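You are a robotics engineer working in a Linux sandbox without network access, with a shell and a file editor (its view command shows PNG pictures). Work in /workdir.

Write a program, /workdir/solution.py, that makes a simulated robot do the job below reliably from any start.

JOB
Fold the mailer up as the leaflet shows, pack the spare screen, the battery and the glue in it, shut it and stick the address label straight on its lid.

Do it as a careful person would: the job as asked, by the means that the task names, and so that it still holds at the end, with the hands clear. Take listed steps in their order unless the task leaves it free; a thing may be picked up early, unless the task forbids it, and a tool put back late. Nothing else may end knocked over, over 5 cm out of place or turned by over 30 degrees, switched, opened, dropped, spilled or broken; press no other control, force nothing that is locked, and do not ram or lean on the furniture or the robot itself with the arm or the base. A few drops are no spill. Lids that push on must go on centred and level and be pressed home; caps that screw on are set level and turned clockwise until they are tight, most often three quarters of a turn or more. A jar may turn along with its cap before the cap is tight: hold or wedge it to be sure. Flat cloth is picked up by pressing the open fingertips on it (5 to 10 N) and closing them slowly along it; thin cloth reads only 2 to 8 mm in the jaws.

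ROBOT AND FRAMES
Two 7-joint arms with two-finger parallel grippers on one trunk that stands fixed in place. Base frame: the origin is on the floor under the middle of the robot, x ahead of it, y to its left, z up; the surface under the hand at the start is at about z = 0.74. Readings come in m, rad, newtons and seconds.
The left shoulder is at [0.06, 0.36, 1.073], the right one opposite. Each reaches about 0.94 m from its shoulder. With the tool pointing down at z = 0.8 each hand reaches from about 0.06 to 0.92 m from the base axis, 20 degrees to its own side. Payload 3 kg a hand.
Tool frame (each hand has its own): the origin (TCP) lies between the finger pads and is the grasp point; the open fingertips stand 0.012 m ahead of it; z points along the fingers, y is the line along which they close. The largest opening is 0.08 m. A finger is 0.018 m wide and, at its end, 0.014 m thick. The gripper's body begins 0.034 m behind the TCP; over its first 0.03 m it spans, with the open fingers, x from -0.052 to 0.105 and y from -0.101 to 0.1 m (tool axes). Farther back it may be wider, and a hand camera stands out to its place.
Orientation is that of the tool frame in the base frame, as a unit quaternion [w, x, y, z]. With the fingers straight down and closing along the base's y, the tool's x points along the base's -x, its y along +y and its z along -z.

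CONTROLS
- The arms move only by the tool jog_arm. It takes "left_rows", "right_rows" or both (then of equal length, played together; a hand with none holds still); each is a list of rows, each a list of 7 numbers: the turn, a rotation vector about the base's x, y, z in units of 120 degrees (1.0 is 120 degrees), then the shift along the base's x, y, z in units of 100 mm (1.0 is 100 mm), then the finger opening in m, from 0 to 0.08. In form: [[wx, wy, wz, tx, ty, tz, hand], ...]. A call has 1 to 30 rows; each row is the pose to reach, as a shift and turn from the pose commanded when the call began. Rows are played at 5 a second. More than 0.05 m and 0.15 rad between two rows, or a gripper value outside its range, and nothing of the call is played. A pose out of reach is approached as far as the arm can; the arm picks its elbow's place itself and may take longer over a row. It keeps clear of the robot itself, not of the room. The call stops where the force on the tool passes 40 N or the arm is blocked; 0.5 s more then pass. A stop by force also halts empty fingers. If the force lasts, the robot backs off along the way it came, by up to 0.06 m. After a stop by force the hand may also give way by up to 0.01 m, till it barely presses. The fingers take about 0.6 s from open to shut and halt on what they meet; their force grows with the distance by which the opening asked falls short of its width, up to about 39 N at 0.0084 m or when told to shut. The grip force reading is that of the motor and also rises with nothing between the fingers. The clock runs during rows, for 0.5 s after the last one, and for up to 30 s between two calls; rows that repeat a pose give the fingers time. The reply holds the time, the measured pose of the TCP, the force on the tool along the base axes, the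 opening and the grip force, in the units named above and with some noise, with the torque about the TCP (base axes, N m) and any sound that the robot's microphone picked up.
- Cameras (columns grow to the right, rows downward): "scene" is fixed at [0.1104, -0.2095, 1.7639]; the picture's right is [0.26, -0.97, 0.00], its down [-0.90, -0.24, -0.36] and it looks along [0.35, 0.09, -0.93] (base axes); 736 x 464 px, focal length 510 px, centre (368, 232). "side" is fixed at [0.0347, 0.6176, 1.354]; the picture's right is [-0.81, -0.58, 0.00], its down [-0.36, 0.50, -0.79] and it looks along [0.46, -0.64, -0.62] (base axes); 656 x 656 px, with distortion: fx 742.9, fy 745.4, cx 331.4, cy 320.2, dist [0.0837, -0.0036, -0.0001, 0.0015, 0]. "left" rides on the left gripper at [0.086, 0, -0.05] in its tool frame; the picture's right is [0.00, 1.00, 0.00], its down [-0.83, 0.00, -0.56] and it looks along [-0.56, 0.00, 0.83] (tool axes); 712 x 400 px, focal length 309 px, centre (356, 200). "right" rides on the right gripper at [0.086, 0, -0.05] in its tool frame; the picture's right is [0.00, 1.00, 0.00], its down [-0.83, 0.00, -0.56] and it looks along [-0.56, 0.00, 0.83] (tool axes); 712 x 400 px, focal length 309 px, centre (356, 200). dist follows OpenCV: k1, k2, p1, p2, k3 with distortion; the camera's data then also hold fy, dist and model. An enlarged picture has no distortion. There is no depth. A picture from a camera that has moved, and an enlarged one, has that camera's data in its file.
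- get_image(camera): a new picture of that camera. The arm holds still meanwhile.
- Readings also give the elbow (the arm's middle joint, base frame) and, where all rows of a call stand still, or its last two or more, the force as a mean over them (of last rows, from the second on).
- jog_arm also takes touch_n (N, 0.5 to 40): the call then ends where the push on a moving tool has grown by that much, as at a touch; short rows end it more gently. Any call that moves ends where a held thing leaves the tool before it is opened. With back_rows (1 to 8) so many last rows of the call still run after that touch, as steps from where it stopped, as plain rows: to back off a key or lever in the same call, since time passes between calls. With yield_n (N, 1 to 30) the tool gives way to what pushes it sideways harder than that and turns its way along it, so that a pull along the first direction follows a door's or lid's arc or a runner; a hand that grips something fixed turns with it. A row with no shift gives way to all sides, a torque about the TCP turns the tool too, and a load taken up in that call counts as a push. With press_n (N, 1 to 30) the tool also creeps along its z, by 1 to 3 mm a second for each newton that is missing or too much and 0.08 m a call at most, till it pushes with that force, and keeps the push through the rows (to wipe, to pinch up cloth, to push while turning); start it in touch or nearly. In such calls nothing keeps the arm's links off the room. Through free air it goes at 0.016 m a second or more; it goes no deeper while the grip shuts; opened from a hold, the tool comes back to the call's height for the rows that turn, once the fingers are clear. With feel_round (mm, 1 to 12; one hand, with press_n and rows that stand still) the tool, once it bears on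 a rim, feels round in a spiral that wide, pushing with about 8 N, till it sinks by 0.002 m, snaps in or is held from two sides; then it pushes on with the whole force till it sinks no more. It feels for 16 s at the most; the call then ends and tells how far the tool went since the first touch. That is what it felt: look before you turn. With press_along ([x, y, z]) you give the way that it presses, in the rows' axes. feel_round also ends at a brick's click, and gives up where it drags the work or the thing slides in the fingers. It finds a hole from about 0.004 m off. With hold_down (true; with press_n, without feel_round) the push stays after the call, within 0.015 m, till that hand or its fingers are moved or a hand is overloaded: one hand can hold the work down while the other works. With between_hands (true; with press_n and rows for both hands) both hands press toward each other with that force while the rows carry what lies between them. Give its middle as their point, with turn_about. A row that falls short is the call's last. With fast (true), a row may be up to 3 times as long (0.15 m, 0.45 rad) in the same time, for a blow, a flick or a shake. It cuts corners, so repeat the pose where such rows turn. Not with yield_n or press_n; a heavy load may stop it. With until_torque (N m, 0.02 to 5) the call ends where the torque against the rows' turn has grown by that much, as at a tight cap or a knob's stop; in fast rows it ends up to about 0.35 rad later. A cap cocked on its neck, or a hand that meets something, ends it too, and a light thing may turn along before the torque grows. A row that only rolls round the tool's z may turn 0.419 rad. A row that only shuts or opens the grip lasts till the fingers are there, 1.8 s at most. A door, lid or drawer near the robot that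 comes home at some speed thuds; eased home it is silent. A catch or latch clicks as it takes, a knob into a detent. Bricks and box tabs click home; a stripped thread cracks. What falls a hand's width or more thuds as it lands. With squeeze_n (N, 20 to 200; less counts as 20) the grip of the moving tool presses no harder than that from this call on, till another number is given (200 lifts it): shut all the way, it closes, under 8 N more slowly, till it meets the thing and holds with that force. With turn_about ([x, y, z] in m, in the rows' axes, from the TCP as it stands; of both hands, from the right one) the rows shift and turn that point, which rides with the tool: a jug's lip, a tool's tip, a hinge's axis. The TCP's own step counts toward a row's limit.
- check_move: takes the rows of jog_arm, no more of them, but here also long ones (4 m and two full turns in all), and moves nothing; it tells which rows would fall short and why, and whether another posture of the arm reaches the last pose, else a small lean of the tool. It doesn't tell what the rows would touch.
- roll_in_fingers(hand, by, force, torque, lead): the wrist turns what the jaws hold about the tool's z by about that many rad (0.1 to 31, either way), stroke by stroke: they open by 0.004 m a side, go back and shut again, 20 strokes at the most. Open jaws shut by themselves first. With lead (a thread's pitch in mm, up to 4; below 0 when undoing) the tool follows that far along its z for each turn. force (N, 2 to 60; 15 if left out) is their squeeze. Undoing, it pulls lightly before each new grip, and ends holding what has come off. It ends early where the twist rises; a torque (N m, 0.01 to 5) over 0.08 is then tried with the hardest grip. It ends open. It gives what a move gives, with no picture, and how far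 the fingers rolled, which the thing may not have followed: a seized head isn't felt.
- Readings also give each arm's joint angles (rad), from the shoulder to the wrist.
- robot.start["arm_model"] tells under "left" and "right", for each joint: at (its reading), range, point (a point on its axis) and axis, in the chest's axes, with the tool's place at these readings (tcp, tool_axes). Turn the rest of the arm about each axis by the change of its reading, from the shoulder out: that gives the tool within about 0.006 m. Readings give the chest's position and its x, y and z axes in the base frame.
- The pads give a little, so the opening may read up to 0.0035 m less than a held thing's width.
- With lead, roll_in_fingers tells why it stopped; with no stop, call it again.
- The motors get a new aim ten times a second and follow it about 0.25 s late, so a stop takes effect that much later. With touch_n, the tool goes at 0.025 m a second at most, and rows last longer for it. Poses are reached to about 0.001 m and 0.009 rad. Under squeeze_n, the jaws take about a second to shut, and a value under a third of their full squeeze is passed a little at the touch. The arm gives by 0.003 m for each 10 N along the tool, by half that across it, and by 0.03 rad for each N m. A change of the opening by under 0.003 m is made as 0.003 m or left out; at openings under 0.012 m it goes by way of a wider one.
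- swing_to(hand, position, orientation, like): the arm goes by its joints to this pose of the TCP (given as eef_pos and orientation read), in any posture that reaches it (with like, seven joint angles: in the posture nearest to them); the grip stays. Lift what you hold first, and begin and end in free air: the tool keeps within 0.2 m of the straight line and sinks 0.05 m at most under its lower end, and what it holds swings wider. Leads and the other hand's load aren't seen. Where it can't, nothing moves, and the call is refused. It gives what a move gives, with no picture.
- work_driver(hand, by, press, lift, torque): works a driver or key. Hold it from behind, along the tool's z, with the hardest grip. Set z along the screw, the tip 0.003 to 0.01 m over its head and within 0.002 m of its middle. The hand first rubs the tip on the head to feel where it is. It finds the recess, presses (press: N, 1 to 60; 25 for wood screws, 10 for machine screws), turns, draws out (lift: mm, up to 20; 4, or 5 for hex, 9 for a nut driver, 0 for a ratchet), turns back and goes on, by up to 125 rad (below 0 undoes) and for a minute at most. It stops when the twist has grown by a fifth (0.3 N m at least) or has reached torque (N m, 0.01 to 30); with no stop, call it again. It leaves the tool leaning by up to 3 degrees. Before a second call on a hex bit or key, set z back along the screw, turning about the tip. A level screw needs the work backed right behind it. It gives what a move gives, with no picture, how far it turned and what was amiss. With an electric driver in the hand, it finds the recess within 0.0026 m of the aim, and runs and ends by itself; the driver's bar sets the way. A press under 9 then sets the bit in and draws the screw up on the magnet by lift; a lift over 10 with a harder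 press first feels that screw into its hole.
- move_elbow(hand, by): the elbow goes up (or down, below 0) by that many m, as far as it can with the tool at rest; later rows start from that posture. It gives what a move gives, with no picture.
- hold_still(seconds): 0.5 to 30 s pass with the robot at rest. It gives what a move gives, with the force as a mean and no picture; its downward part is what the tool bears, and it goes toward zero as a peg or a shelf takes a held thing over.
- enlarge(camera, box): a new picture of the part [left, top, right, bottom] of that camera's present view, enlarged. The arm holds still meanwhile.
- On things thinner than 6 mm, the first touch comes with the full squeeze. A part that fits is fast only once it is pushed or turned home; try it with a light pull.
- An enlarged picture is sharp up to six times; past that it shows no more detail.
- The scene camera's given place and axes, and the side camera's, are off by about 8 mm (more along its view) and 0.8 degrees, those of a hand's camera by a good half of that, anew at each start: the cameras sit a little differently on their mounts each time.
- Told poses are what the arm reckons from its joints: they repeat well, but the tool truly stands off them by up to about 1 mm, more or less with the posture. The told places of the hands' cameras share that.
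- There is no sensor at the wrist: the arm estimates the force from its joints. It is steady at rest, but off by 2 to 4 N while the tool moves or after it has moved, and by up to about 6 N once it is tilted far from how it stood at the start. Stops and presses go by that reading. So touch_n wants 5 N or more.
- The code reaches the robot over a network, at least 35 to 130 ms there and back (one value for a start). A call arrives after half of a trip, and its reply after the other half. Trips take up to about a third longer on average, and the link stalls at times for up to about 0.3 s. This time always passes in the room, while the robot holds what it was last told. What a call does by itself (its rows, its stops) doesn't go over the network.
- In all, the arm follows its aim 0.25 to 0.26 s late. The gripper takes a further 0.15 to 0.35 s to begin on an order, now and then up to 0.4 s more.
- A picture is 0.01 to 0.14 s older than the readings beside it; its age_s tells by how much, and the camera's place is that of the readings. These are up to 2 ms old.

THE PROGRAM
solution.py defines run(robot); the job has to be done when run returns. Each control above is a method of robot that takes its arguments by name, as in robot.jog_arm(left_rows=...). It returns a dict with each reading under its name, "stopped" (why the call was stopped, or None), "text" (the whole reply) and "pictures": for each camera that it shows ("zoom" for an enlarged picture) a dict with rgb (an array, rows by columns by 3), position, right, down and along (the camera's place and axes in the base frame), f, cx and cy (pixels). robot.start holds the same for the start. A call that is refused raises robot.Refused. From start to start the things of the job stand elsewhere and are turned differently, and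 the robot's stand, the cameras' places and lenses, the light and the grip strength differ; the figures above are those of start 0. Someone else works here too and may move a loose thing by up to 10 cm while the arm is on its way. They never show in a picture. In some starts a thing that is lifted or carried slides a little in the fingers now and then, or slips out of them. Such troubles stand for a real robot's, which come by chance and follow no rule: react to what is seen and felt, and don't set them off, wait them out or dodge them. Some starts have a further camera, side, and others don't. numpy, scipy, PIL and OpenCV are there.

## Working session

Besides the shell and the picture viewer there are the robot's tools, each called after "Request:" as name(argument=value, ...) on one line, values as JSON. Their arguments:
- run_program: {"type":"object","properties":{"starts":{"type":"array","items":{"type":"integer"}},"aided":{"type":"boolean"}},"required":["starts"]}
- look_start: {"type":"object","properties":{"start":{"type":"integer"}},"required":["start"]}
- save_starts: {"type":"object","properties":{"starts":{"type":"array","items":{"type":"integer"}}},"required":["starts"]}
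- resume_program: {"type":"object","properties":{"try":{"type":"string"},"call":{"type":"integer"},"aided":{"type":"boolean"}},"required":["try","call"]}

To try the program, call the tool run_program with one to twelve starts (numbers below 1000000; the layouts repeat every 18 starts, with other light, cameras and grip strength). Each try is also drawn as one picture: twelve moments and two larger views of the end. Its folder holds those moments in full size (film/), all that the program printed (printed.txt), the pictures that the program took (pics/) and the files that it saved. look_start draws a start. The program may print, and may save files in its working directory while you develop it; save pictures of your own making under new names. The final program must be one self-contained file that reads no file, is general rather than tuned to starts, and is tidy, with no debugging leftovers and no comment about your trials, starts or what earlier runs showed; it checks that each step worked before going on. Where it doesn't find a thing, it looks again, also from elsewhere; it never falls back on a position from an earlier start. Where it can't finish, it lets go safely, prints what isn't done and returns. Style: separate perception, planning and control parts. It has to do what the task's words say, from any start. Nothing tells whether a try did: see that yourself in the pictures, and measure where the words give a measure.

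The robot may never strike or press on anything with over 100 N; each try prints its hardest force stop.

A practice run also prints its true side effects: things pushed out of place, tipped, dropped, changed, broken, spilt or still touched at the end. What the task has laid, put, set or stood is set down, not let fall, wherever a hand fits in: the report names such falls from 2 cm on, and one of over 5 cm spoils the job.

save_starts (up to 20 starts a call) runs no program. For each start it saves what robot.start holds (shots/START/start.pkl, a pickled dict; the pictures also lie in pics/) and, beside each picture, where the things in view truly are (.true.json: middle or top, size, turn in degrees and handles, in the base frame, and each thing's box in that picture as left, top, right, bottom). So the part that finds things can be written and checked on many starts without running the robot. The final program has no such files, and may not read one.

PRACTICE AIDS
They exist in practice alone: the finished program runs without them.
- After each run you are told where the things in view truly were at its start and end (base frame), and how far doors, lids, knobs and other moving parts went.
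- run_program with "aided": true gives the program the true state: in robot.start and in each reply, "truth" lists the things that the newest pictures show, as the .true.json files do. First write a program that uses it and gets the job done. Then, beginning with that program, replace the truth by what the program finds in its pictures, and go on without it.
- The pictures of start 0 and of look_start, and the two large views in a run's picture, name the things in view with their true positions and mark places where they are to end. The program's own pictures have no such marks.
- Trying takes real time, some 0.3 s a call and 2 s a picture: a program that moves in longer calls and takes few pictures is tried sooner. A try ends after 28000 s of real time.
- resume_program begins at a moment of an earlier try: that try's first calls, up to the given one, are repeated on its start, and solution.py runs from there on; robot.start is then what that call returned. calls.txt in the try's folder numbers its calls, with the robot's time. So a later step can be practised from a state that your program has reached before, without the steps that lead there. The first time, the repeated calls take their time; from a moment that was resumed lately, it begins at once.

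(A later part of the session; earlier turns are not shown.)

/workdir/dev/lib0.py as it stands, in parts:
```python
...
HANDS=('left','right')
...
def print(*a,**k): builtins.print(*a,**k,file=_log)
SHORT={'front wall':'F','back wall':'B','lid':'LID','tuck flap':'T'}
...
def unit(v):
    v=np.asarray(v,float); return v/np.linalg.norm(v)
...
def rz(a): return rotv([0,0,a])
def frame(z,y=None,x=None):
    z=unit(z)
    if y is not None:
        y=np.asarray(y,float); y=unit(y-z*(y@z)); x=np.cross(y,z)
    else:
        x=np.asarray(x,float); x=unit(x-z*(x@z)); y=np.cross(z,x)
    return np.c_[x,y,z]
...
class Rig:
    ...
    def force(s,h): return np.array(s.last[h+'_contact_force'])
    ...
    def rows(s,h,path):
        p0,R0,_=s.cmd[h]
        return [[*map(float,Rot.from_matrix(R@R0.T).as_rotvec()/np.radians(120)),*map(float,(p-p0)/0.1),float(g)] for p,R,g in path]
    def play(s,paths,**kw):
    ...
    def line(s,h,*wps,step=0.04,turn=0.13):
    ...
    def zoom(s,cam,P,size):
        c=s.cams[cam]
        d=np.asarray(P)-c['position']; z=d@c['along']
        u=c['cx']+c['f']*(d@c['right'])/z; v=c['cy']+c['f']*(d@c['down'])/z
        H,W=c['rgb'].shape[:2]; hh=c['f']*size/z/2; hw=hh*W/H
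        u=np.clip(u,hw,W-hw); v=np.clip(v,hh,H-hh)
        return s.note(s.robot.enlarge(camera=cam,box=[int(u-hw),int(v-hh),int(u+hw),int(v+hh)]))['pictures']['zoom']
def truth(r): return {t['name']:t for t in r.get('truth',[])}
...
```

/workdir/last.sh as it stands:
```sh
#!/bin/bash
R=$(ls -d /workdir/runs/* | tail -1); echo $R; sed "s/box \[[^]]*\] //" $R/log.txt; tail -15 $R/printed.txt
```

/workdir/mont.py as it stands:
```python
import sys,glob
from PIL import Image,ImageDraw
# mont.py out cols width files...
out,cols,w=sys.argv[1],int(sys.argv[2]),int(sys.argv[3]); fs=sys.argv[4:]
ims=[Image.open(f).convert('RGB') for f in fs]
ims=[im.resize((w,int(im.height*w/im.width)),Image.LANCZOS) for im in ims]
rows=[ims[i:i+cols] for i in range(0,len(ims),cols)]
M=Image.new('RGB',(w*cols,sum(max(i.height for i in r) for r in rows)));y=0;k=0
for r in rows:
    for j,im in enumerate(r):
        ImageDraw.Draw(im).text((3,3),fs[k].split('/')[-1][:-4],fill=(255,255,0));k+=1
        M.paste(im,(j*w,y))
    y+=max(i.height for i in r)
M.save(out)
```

View /tmp/m.png

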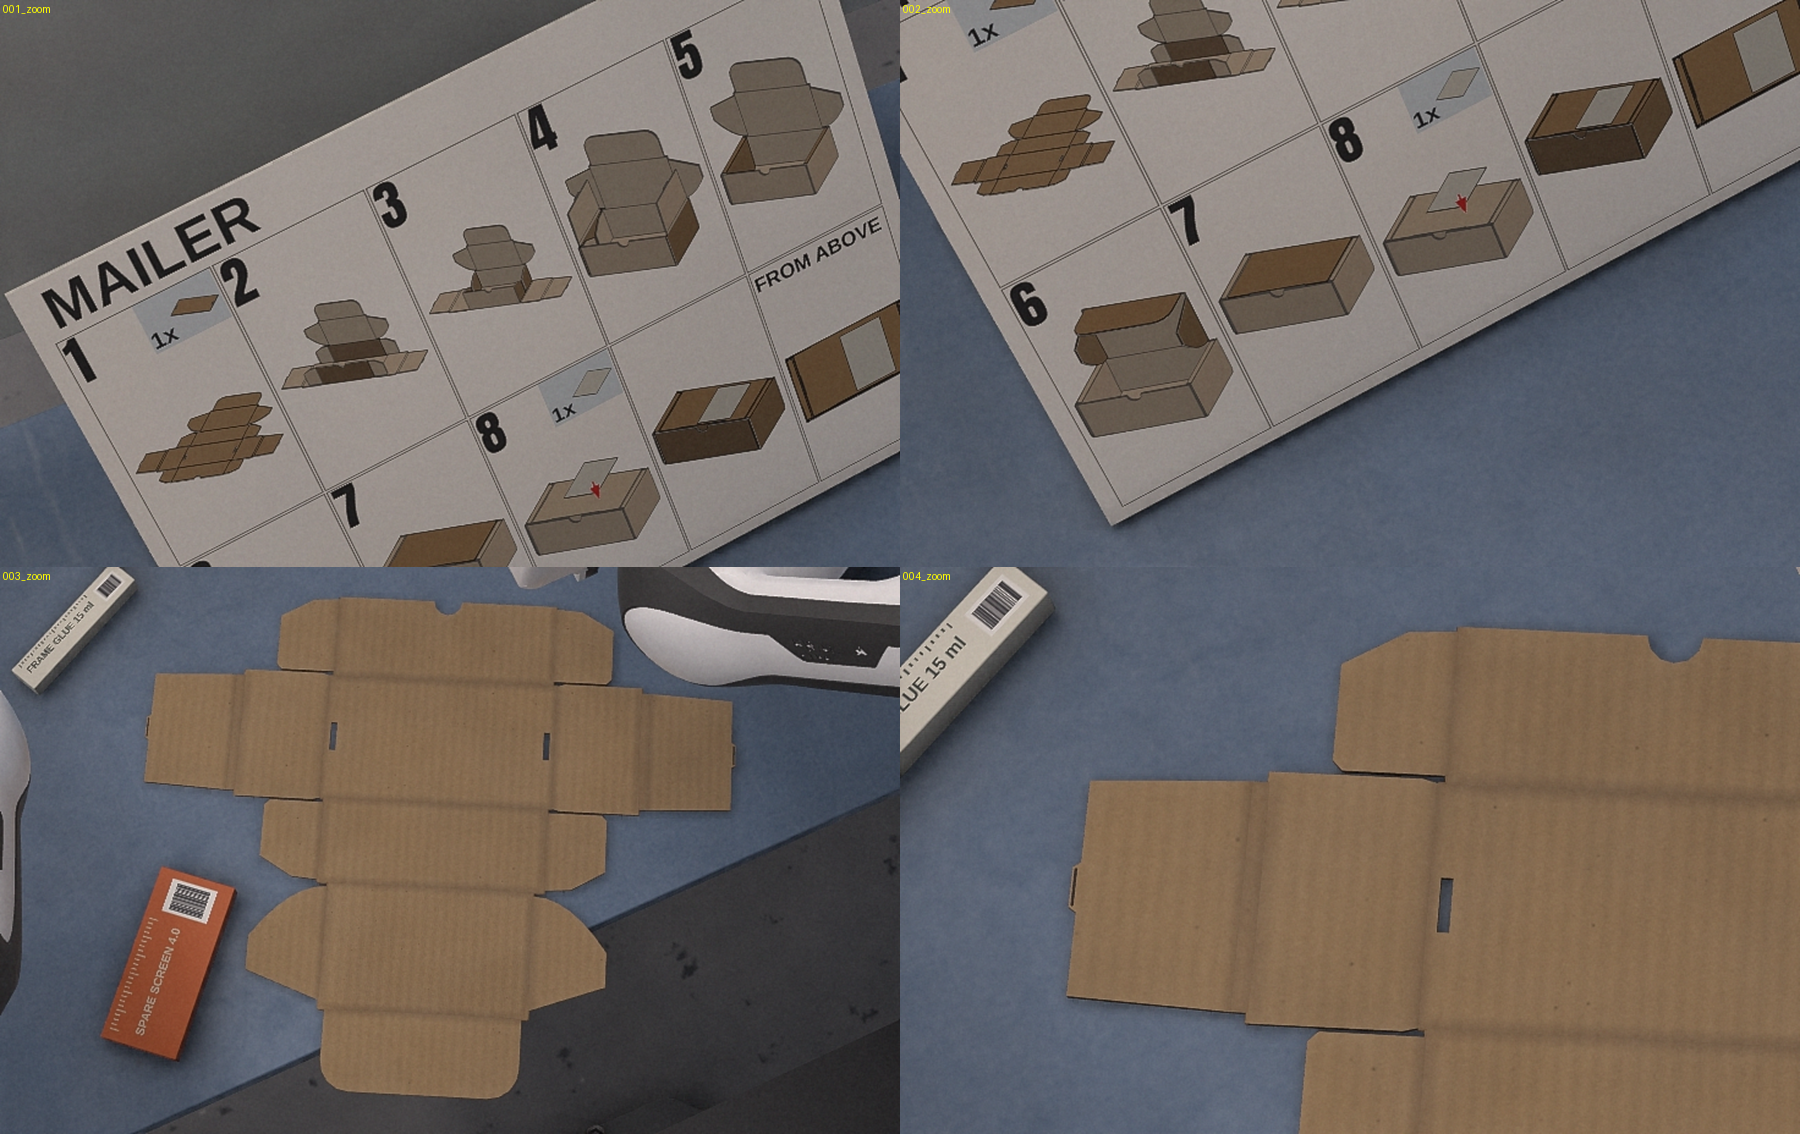

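View /workdir/pics/rect.png

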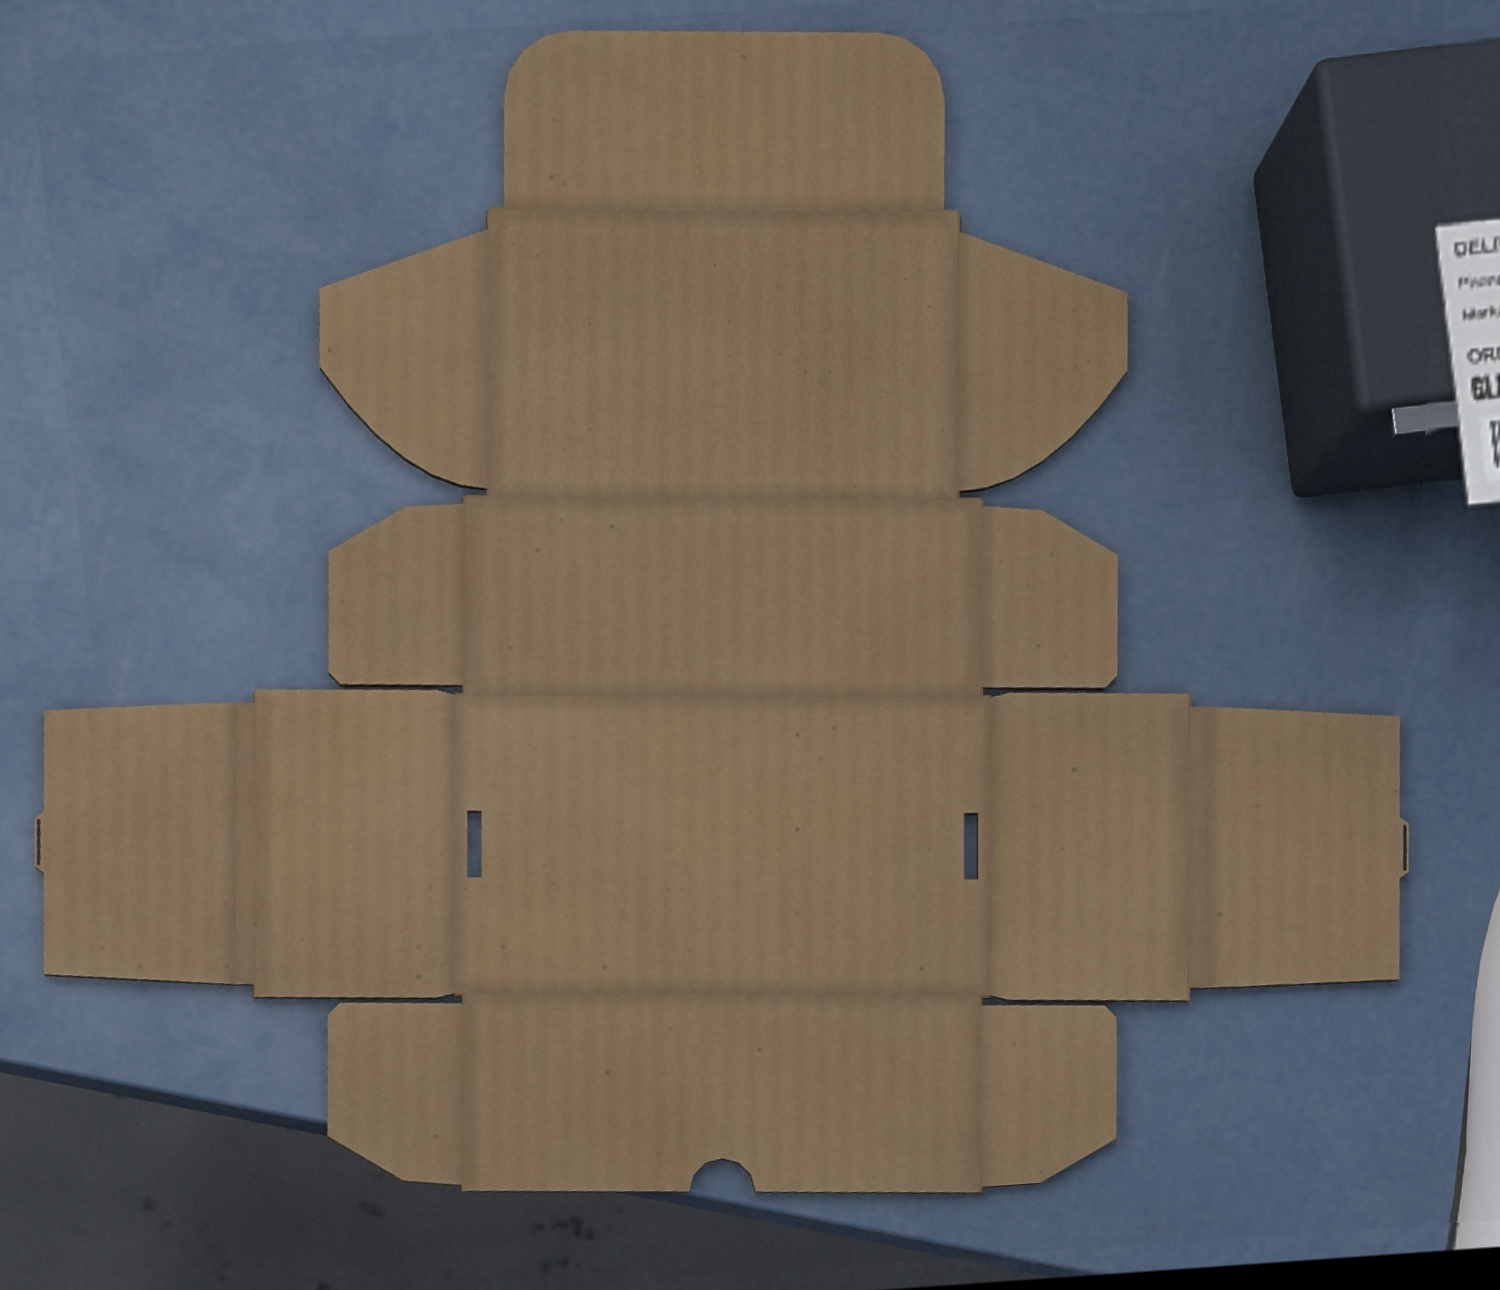

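```bash
cd /workdir && python3 mont.py /tmp/m.png 3 620 runs/003_start0/pics/0{09,10,12,13,16,17}_zoom.png; python3 -c "
import pickle,numpy as np
s=pickle.load(open('shots/0/start.pkl','rb'))
print(s.keys()); print(s['arm_model']['right']); print(s['text'])
print({k:(v.keys()) for k,v in s['pictures'].items()})
"
```

```text
dict_keys(['stopped', 'text', 'time_s', 'left_eef_pos', 'left_orientation', 'left_contact_force', 'left_wrist_torque', 'left_opening', 'left_gripper_force', 'left_joint angles', 'left_elbow', 'right_eef_pos', 'right_orientation', 'right_contact_force', 'right_wrist_torque', 'right_opening', 'right_gripper_force', 'right_joint angles', 'right_elbow', 'chest position', 'chest axes', 'pictures', 'arm_model'])
{'at': [0.07767, -0.03229, 0.0171, 2.33996, 0.00052, 0.83444, 0.09372], 'range': [[-2.86234, 2.86234], [-1.72788, 1.72788], [-2.86234, 2.86234], [0.10472, 3.03687], [-2.86234, 2.86234], [-0.57596, 3.12414], [-3.64774, 2.07694]], 'point': [[0.06, -0.36, 0.0], [0.06, -0.36, 0.0], [0.0498, -0.3608, 0.3158], [0.1319, -0.353, 0.3185], [0.4702, -0.3209, 0.1215], [0.4702, -0.3209, 0.1215], [0.5578, -0.3126, 0.0145]], 'axis': [[0.0, 0.0, 1.0], [-0.0776, 0.997, 0.0], [-0.0321, -0.0025, 0.9995], [-0.0947, 0.9955, -0.0006], [0.7373, 0.0698, -0.672], [-0.0943, 0.9955, -0.0001], [-0.0006, -0.0002, -1.0]], 'slides': [False, False, False, False, False, False, False], 'tcp': [0.5577, -0.3127, -0.0855], 'tool_axes': [[-1.0, -0.0007, 0.0006], [-0.0007, 1.0, -0.0002], [-0.0006, -0.0002, -1.0]]}
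time_s: 0.0
left_eef_pos: [0.4812, 0.0633, 1.0219]
left_orientation: [0.0, -0.001, 1.0, 0.0]
left_contact_force: [0.0, 0.0, 0.0]
left_wrist_torque: [0.0, 0.0, 0.0]
left_opening: 0.0799
left_gripper_force: 0.1
left_joint angles: [0.529, -0.04, 0.084, 2.25, 0.003, 0.93, 0.613]
left_elbow: [0.1171, 0.3191, 1.3919]
right_eef_pos: [0.5578, -0.3124, 0.9875]
right_orientation: [0.0, -0.001, 1.0, 0.0]
right_contact_force: [0.0, 0.0, 0.0]
right_wrist_torque: [0.0, 0.0, 0.0]
right_opening: 0.0799
right_gripper_force: 0.0
right_joint angles: [0.079, -0.031, 0.017, 2.34, 0.0, 0.834, 0.094]
right_elbow: [0.1321, -0.3529, 1.391]
chest position: [0.0, 0.0001, 1.073]
chest axes: [[1.0, 0.0004, 0.0], [-0.0004, 1.0, 0.0], [0.0, 0.0, 1.0]]
{'scene': dict_keys(['position', 'right', 'down', 'along', 'f', 'cx', 'cy', 'age_s', 'rgb']), 'right': dict_keys(['position', 'right', 'down', 'along', 'f', 'cx', 'cy', 'age_s', 'rgb']), 'left': dict_keys(['position', 'right', 'down', 'along', 'f', 'cx', 'cy', 'age_s', 'rgb']), 'side': dict_keys(['position', 'right', 'down', 'along', 'f', 'cx', 'cy', 'fy', 'dist', 'model', 'age_s', 'rgb'])}
```

View /tmp/m.png

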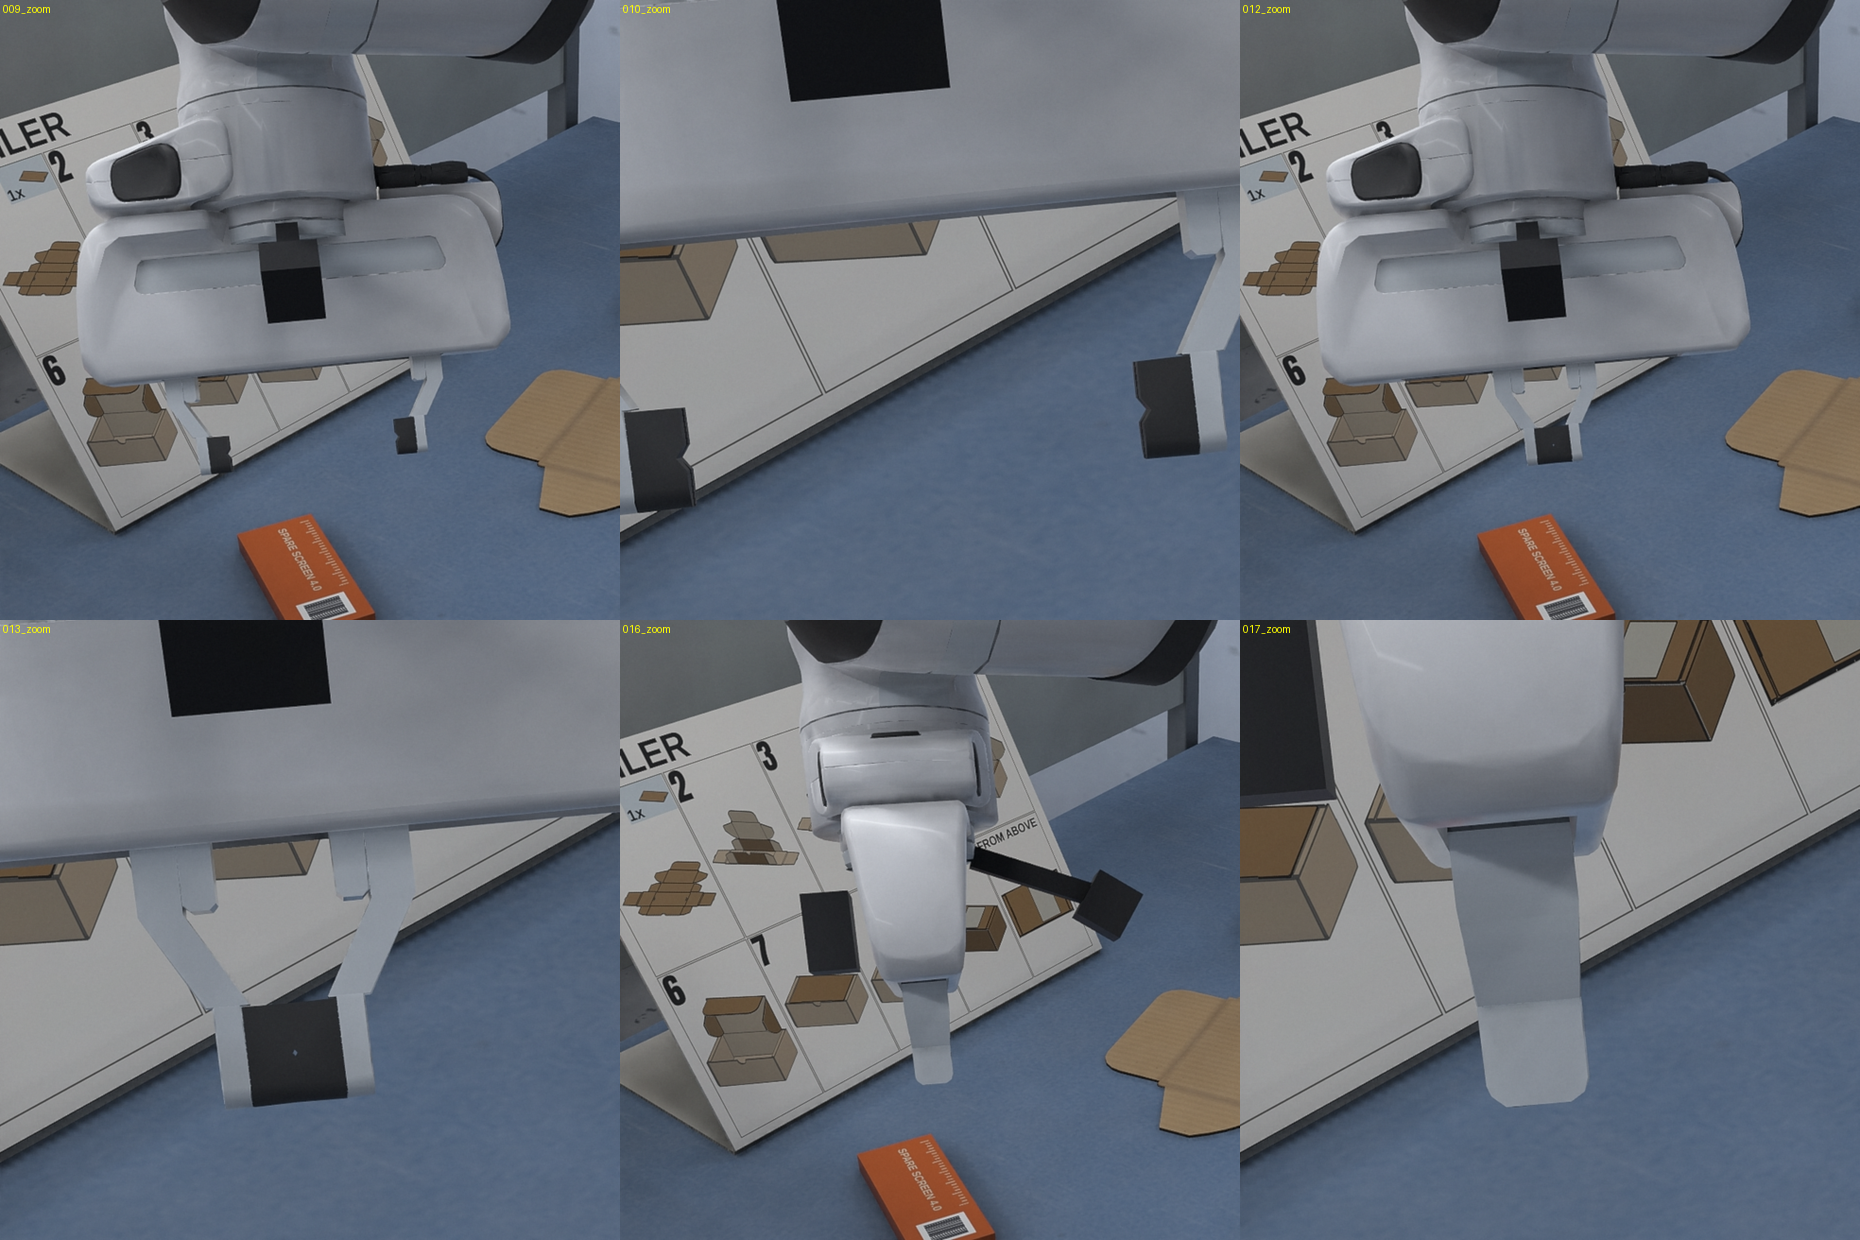

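```bash
cd /workdir && cat survey.py; cat dev/e13.py dev/e16.py; python3 mont.py /tmp/m.png 2 800 shots/14/pics/000_scene.png shots/14/pics/000_side.png shots/2/pics/000_scene.png shots/2/pics/000_side.png
```

```text
import pickle,numpy as np,cv2,sys
from PIL import Image
def rect(c,x0=0.15,x1=1.15,y0=-0.75,y1=0.75,s=300,z=0.74):
    X,Y=np.meshgrid(np.arange(x1,x0,-1/s),np.arange(y1,y0,-1/s),indexing='ij')
    d=np.stack([X,Y,np.full_like(X,z)],-1)-c['position']; w=d@np.array(c['along'])
    u=c['cx']+c['f']*(d@np.array(c['right']))/w; v=c['cy']+c.get('fy',c['f'])*(d@np.array(c['down']))/w
    return cv2.remap(c['rgb'],u.astype('f4'),v.astype('f4'),cv2.INTER_LINEAR)
T=[]
for i in range(18):
    im=rect(pickle.load(open(f'shots/{i}/start.pkl','rb'))['pictures']['scene']).copy()
    for x in (0.3,0.5,0.8,1.0): r=int((1.15-x)*300); im[r,::3]=(255,255,0)
    for y in (-0.3,0,0.3): r=int((0.75-y)*300); im[::3,r]=(255,255,0)
    cv2.putText(im,str(i),(5,20),0,0.7,(255,255,255),2); T.append(im[:300,:450])
T+=[T[0]*0]*2
Image.fromarray(np.vstack([np.hstack(T[i:i+4]) for i in range(0,20,4)])).save('/tmp/m.png')
def run(robot):
    g=Rig(robot); g.cams=robot.start['pictures']
    def locate():
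        nonlocal c,M,ex,ey,ez
        m=truth(g.last)['mailer']; c=np.array(m['centre']); c[2]=0.74; M=rz(np.radians(m['yaw'])); ex,ey,ez=M.T
    c=M=ex=ey=ez=None; locate()
    W=lambda x,y,z: c+M@np.array([x,y,z])/1000
    X=25
    np.set_printoptions(precision=1)
    def rep(tag):
        o=[]
        for h in HANDS:
            p,R=g.pose(h); o.append(f"{h[0]} e{(M.T@(p-g.cmd[h][0]))*1000} F{M.T@g.force(h)}")
        q=M.T@(p+R@[0,0,0.012]-0.028*R[:,1]*np.sign(R[:,1]@ey)-c)*1000
        print(tag,' | '.join(o),'pad',q,M.T@(truth(g.last)['mailer']['centre']-c)*1000,angles(g.last))
    def ori(psi):   # lean toward +y by psi
        t=np.radians(psi); z=-np.sin(t)*ey-np.cos(t)*ez; u=np.cos(t)*ey-np.sin(t)*ez
        return frame(z,x=-ex),z,u
    def pad(y,zz,psi,side=-1,op=0.08):  # lower pad edge of the finger on side
        R,z,u=ori(psi); return (W(X,y,zz)-0.012*z-side*op/2*u,R,op)
    OP=0.056
    g.play({'left':g.line('left',pad(285,150,3,1),pad(280,15,3,1)),'right':g.line('right',pad(-125,150,-3,op=OP),pad(-122,15,-3,op=OP))})
    g.play({'left':g.line('left',pad(275,0.5,2.5,1),step=0.004),'right':g.line('right',pad(-119,0.3,-3,op=OP),step=0.004)})
    g.play({'left':g.line('left',pad(263,0.3,2.5,1),step=0.002),'right':g.line('right',pad(-109,-0.3,-3,op=OP),step=0.002)}); rep('preload')
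    g.note(robot.enlarge(camera='right',box=[210,255,330,323]))
    def arc(th,pre=4):
        t=np.radians(th); r=64-pre
        y=-49-r*np.cos(t)-1.5*np.sin(t); z=1.5+r*np.sin(t)-1.5*np.cos(t)
        psi=np.degrees(np.arcsin((z-3.3)/(OP*1000+14)))
        return pad(y,z,psi,op=OP)
    for a in (3,9,15,19,23,27,31,36,42):
        g.play({'right':[arc(a)]}); rep(a)
        if a in (9,19,31): g.note(robot.enlarge(camera='right',box=[210,255,330,323]))
def run(robot):
    g=Rig(robot); g.cams=pickle.load(open('/workdir/shots/8/start.pkl','rb'))['pictures']
    def locate():
        nonlocal c,M,ex,ey,ez
        m=truth(g.last)['mailer']; c=np.array(m['centre']); c[2]=0.74; M=rz(np.radians(m['yaw'])); ex,ey,ez=M.T
    c=M=ex=ey=ez=None; locate()
    W=lambda x,y,z: c+M@np.array([x,y,z])/1000
    F=lambda: truth(g.last)['mailer front wall']['now']
    X=25; h='right'
    def ori(psi):   # lean toward +y by psi
        t=np.radians(psi); z=-np.sin(t)*ey-np.cos(t)*ez; u=np.cos(t)*ey-np.sin(t)*ez
        return frame(z,x=-ex),z,u
    def pad(y,zz,psi,side=-1,op=0.08):  # lower pad edge of the finger on side
        R,z,u=ori(psi); return (W(X,y,zz)-0.012*z-side*op/2*u,R,op)
    def grip(th,op,r=52,dz=0):
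        R,z,u=ori(th-90); return (W(X,-49,1.5+dz)-r/1000*z,R,op)
    for k in HANDS: g.go(k,(g.cmd[k][0]+[0,0,0.06],)); g.sync(k)
    t=np.radians(35); RL=frame(-np.sin(t)*ey-np.cos(t)*ez,x=-ey); hh=12*np.cos(t)+9*np.sin(t)+3
    g.play({'left':g.line('left',(W(X,260,120),RL,0),(W(X,260,hh+8),)),'right':g.line('right',pad(-135,60,-3),pad(-122,8,-3))})
    g.go('left',(W(X,260,hh-5),),step=0.004); g.show('hold')
    def arc(th,r):
        t=np.radians(th)
        if th<85: y=-49-64*np.cos(t)-1.5*np.sin(t)+3; z=1.5+64*np.sin(t)-1.5*np.cos(t)-10
        else: y=-49-r*np.cos(t)-1.5*np.sin(t)+3; z=1.5+r*np.sin(t)-1.5*np.cos(t)
        return pad(y,z,np.degrees(np.arcsin((z-4)/94)))
    for goal,wait in ((46,0),(46,15),(70,0),(90,0),(90,15),(110,0),(130,0),(130,0),(130,15),(150,0)):
        t0=F(); out=[arc(a,54) for a in np.arange(t0-4,goal,7)]+[arc(goal,54)]
        g.go(h,*out,step=0.02); g.show(f'goal {goal} wait {wait}')
        if wait: g.note(robot.hold_still(seconds=wait))
        back=[arc(a,54) for a in np.arange(goal-7,max(goal*0.45-10,15),-7)]
        g.go(h,*back); g.show('   released')
    g.note(robot.hold_still(seconds=20)); g.show('20 s')
```

View /tmp/m.png

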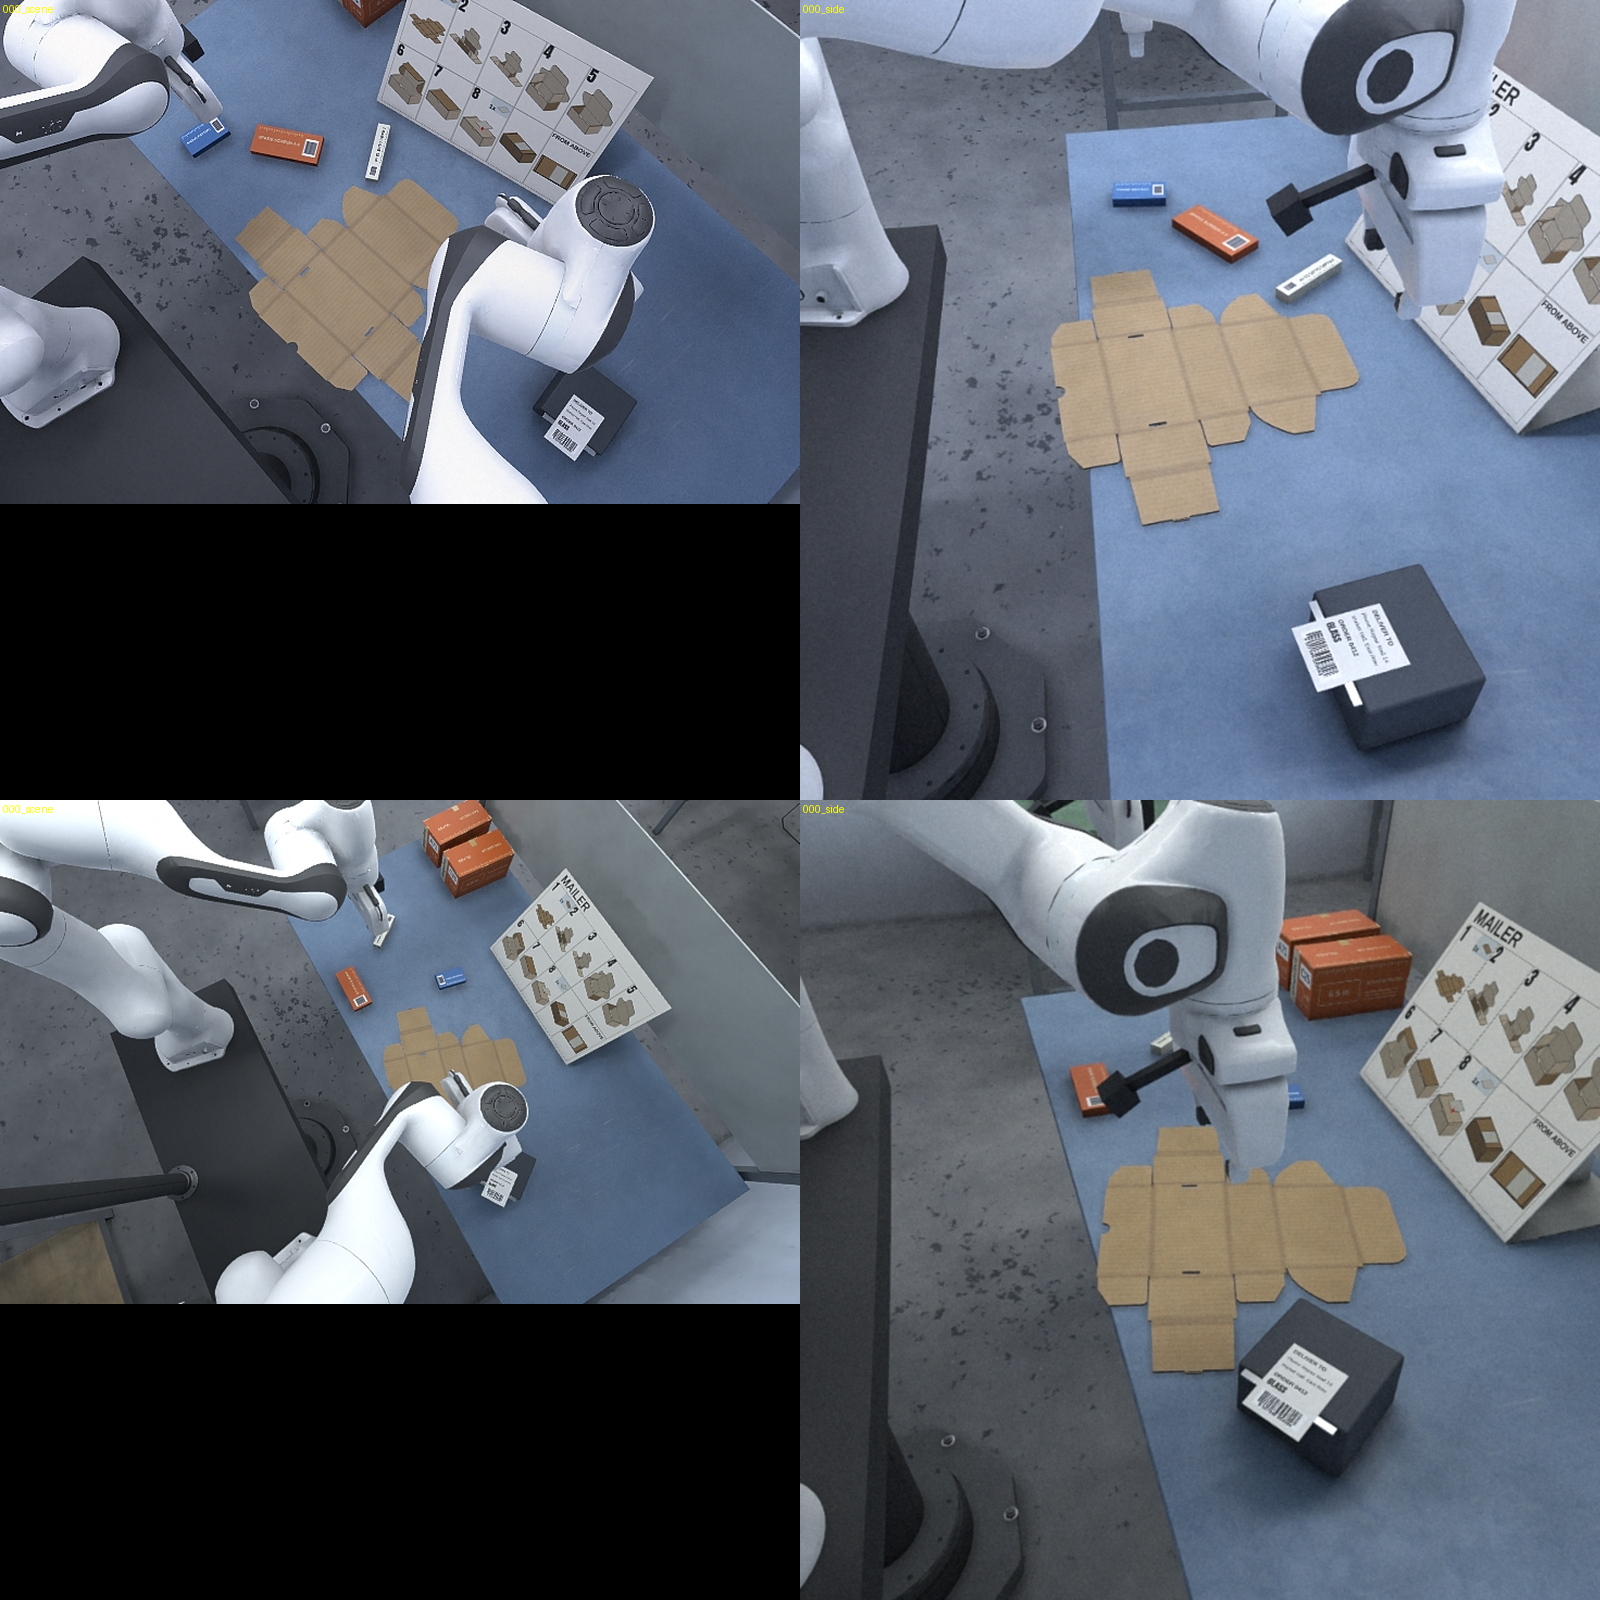

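```bash
cd /workdir && cat >> dev/lib0.py <<'EOF'
class Abort(Exception): pass
class Work:
    """mm frame on the table, optionally mirrored in x"""
    def __init__(s,c,yaw,mx=1):
        s.c=np.array([c[0],c[1],0.74]); s.yaw=yaw; s.M=rz(yaw)@np.diag([mx,1,1.])
    def side(s,mx): return Work(s.c,s.yaw,mx)
    def pt(s,*v): return s.c+s.M@np.array(v,float)/1000
    def dir(s,*v): return s.M@np.array(v,float)
    def local(s,p): return s.M.T@(np.asarray(p)-s.c)*1000
    def pose(s,tip,up,cam,op,off=(0,0,0)):
        """tip: fingertip-plane centre (mm), up: from tips to wrist, cam: camera side; op in mm"""
        R=frame(-s.dir(*up),x=s.dir(*cam))
        return (s.pt(*(np.asarray(tip,float)+off))-0.012*R[:,2],R,op/1000)
sin=lambda a: np.sin(np.radians(a)); cos=lambda a: np.cos(np.radians(a))
def V(*v): return np.array(v,float)
EX,EY,EZ=np.eye(3)
def lean(d,a): return EZ*cos(a)+unit(d)*sin(a)
class X(Rig):
    def __init__(s,robot,start):
        super().__init__(robot); s.cams=pickle.load(open(f'/workdir/shots/{start}/start.pkl','rb'))['pictures']; s.A={}; s.seen(s.last); s.locate()
    def seen(s,r):
        for n,t in truth(r).items():
            if 'now' in t: s.A[SHORT[n[7:]]]=t['now']
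            if n=='mailer': s.m=t
    def note(s,r):
        super().note(r)
        if hasattr(s,'A'): s.seen(r)
        for l in r['text'].split('\n'):
            if not l.startswith(('time_s','left_','right_','chest','left joints allow','right joints allow','stops so far')) and l.strip() and 'pictures' not in r: print('     >',l[:170])
        return r
    def locate(s):
        s.W=Work(s.m['centre'],np.radians(s.m['yaw'])); return s.W
    def mv(s,left=None,right=None,step=0.04,soft=False,**kw):
        P={h:s.line(h,*w,step=step) for h,w in (('left',left),('right',right)) if w}
        r=s.play(P,**kw)
        if 'out of reach' in r['text'] or (r['stopped'] and not soft and 'touch_n' not in kw):
            print(r['text'][-400:]); s.tell('ABORT'); s.view(); raise Abort()
        return r
    def up(s,h,dz): return (s.cmd[h][0]+[0,0,dz/1000],)
    def wait(s,t): s.note(s.robot.hold_still(seconds=t))
    def tell(s,tag=''):
        t=f'#{s.n} {tag}'
        for h in HANDS:
            p,R=s.pose(h); e=s.W.M.T@(p-s.cmd[h][0])*1000
            t+=f' |{h[0]} e'+','.join(f'{f:.0f}' for f in e)+' F'+','.join(f'{f:.0f}' for f in s.W.M.T@s.force(h))
        d=s.W.local(s.m['centre'])
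        print(t,f"|box {d[0]:.0f},{d[1]:.0f},{d[2]:.0f} y{s.m['yaw']:.0f} t{s.m['tilt']}",' '.join(f'{k}={v:.0f}' for k,v in s.A.items() if abs(v)>1.5))
    def view(s,P=(0,30,60),size=0.45,cam='side'): s.zoom(cam,s.W.pt(*P),size)
def run(robot):
    try: main(robot)
    except Abort: pass
EOF
cat > dev/x1.py <<'EOF'
def main(robot):
    g=X(robot,14); W=g.W
    g.mv(right=[W.pose((0,40,200),EZ,-EY,80),W.pose((0,40,10),EZ,-EY,80)])
    for d,dx in ((2,40),(5,40)):
        W=g.locate()
        g.mv(right=[W.pose((0,40,8),EZ,-EY,80),W.pose((0,40,3.5-d),EZ,-EY,80)],step=0.004); g.tell(f'press {d}')
        g.mv(right=[W.pose((dx,40,3.5-d),EZ,-EY,80)],step=0.008); g.tell('drag')
        g.mv(right=[W.pose((dx,40,3.5-d),EZ,(sin(-15),-cos(15),0),80)],step=0.008); g.tell('turn -15')
        g.mv(right=[W.pose((dx,40,3.5-d),EZ,(sin(-2),-cos(2),0),80)],step=0.008); g.tell('turn -2')
        g.mv(right=[g.up('right',10)]); g.tell('up')
    g.mv(right=[g.up('right',100)]); g.tell('up'); print(g.m)
EOF
cat > mk.sh <<'EOF'
#!/bin/bash
cd /workdir; cat dev/lib0.py dev/$1.py > solution.py; python3 -m py_compile solution.py
EOF
chmod +x mk.sh; ./mk.sh x1
```

```text
(no output)
```

Request:
run_program(starts=[14], aided=true)

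```text
start 14: the program ran to its end; ended at 17 s after 12 calls; force stops 0; side effects: none; picture: runs/030_start14/film.png
truly, at the start (base frame, m): mailer middle [0.449, 0.106, 0.741], turned -86.0 degrees; spare screen middle [0.583, 0.398, 0.748], turned -55.0 degrees; mailer inside top [0.453, 0.106, 0.743], turned -86.0 degrees; battery middle [0.48, 0.523, 0.748], turned -6.0 degrees; glue middle [0.7, 0.265, 0.749], turned -145.0 degrees; address label middle [0.588, -0.326, 0.815], turned -82.0 degrees; mailer left inner wall middle [0.435, 0.297, 0.741], turned to -0.0 degrees (shut 90.0, open 0.0); label feeder middle [0.628, -0.32, 0.777], turned -82.0 degrees; mailer right lid wing middle [0.616, 0.017, 0.741], turned to 0.0 degrees (shut 90.0, open 0.0); mailer left wall top middle [0.437, 0.262, 0.741], turned to -0.0 degrees (shut 90.0, open 0.0); mailer right back ear middle [0.536, 0.005, 0.741], turned to 0.0 degrees (shut 90.0, open 0.0); mailer left outer wall middle [0.44, 0.226, 0.741], turned to -0.0 degrees (shut 90.0, open 0.0); mailer right inner wall middle [0.463, -0.086, 0.741], turned to -0.0 degrees (shut 90.0, open 0.0); mailer left back ear middle [0.521, 0.217, 0.741], turned to 0.0 degrees (shut 90.0, open 0.0); mailer right wall top middle [0.46, -0.051, 0.741], turned to -0.0 degrees (shut 90.0, open 0.0); mailer right outer wall middle [0.457, -0.015, 0.741], turned to -0.0 degrees (shut 90.0, open 0.0)
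truly, at the end (base frame, m): mailer middle [0.451, 0.072, 0.742], turned -86.0 degrees; spare screen middle [0.583, 0.398, 0.748], turned -55.0 degrees; mailer inside top [0.455, 0.073, 0.743], turned -86.0 degrees; battery middle [0.48, 0.523, 0.748], turned -6.0 degrees; glue middle [0.7, 0.265, 0.749], turned -145.0 degrees; address label middle [0.588, -0.326, 0.815], turned -82.0 degrees; mailer back wall middle [0.532, 0.078, 0.742], turned to 0.0 degrees (shut 90.0, open 0.0); mailer right back ear middle [0.538, -0.028, 0.742], turned to 0.2 degrees (shut 90.0, open 0.0); mailer right outer wall middle [0.459, -0.048, 0.742], turned to 0.0 degrees (shut 90.0, open 0.0); mailer lid middle [0.612, 0.083, 0.742], turned to -0.0 degrees (shut 90.0, open 0.0); mailer front wall middle [0.37, 0.067, 0.742], turned to 0.1 degrees (shut 90.0, open 0.0); mailer left back ear middle [0.523, 0.184, 0.742], turned to 0.2 degrees (shut 90.0, open 0.0); mailer right wall top middle [0.462, -0.084, 0.742], turned to 0.0 degrees (shut 90.0, open 0.0); mailer right lid wing middle [0.618, -0.017, 0.742], turned to 0.0 degrees (shut 90.0, open 0.0); mailer right front ear middle [0.378, -0.039, 0.742], turned to 0.2 degrees (shut 90.0, open 0.0); mailer left outer wall middle [0.443, 0.193, 0.742], turned to 0.0 degrees (shut 90.0, open 0.0)
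truly, parts that move: mailer left inner wall turns from 90 (shut) to 0 (open) degrees: -0 at the start, -0 to -0 on the way, -0 at the end; mailer right lid wing turns from 90 (shut) to 0 (open) degrees: 0 at the start, 0 to 0 on the way, 0 at the end; mailer left wall top turns from 90 (shut) to 0 (open) degrees: -0 at the start, -0 to -0 on the way, -0 at the end; mailer right back ear turns from 90 (shut) to 0 (open) degrees: 0 at the start, 0 to 0.2 on the way, 0.2 at the end; mailer left outer wall turns from 90 (shut) to 0 (open) degrees: -0 at the start, -0 to 0.1 on the way, 0 at the end; mailer right inner wall turns from 90 (shut) to 0 (open) degrees: -0 at the start, -0 to -0 on the way, -0 at the end; mailer left back ear turns from 90 (shut) to 0 (open) degrees: 0 at the start, 0 to 0.2 on the way, 0.2 at the end; mailer right wall top turns from 90 (shut) to 0 (open) degrees: -0 at the start, -0 to -0 on the way, 0 at the end
```

```bash
cd /workdir && ./last.sh
```

```text
/workdir/runs/030_start14
#2 press 2 |l e0,0,0 F-0,-0,-1 |r e-1,0,2 F-1,-2,5 |box 0,0,1 y-86 t0 
#3 drag |l e0,0,0 F0,-1,-1 |r e-1,-1,2 F-2,-3,4 |box 16,1,1 y-85 t0 
#4 turn -15 |l e0,0,0 F0,-0,-1 |r e-0,0,2 F1,-3,9 |box 15,1,1 y-87 t0 
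#5 turn -2 |l e0,0,0 F0,-0,-1 |r e-0,0,2 F-1,-1,6 |box 16,-0,1 y-86 t0 
#6 up |l e0,0,0 F0,-0,-1 |r e1,-0,-0 F-0,1,1 |box 16,-0,2 y-86 t0 
#7 press 5 |l e0,-0,0 F0,-0,-1 |r e-1,0,5 F4,-3,10 |box 0,0,1 y-86 t0 
#8 drag |l e-0,-0,0 F-1,0,-0 |r e-2,0,5 F-4,-2,9 |box 17,2,1 y-85 t0 
#9 turn -15 |l e0,-0,0 F-1,0,-0 |r e-1,2,5 F2,1,10 |box 16,1,1 y-88 t0 
#10 turn -2 |l e-0,-0,0 F-0,-0,0 |r e-2,1,5 F-1,-0,11 |box 17,-0,1 y-86 t0 
#11 up |l e0,0,-0 F-1,-0,0 |r e0,-0,-0 F1,-1,1 |box 18,-0,2 y-86 t0 
#12 up |l e0,0,-0 F-0,-0,0 |r e-0,-0,0 F2,-0,1 |box 18,-0,2 y-86 t0 
{'name': 'mailer', 'centre': [0.451, 0.072, 0.742], 'size': [0.176, 0.098, 0.003], 'yaw': -86.0, 'tilt': 0, 'foot_top_z': [0.74, 0.743]}
```

```bash
cd /workdir && cat > dev/x2.py <<'EOF'
def main(robot):
    g=X(robot,14); W=Work((0.47,0.0),np.radians(-90)); g.W=W
    Z=120
    def pose(s,x,a,mode,op=0,y=0,b=0):
        S=W.side(s); up=lean(EX,a)
        if b: up=unit(up+EY*np.tan(np.radians(b))*up[2])
        cam={'out':EX,'in':-EX,'front':-EY,'back':EY}[mode]
        return S.pose((x,y,Z),up,cam,op)
    g.mv(left=[pose(-1,250,0,'front')],right=[pose(1,250,0,'front')])
    def probe(l,r):
        P={'left':g.line('left',pose(-1,250,*l[1:]),pose(-1,*l),step=0.5,turn=3),'right':g.line('right',pose(1,250,*r[1:]),pose(1,*r),step=0.5,turn=3)}
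        P={h:[pose(s,250,*q[1:]),pose(s,*q)] for h,s,q in (('left',-1,l),('right',1,r))}
        return robot.check_move(**{h+'_rows':g.rows(h,p) for h,p in P.items()})['text']
    print(probe((250,0,'front'),(250,0,'front'))); print(probe((60,0,'front'),(60,0,'front'))); print(probe((20,30,'out'),(20,30,'out')))
    ok=lambda t: 'short' not in t.replace('none would fall short','') 
    for l,r in (((0,'out'),(0,'out')),((0,'front'),(0,'front')),((15,'out'),(15,'out')),((30,'out'),(30,'out')),((45,'out'),(0,'front'))):
        for x in (140,110,80,50): print(l,r,x,probe((x,*l),(x,*r))[:150].replace('\n',' / '))
EOF
./mk.sh x2
```

```text
(no output)
```

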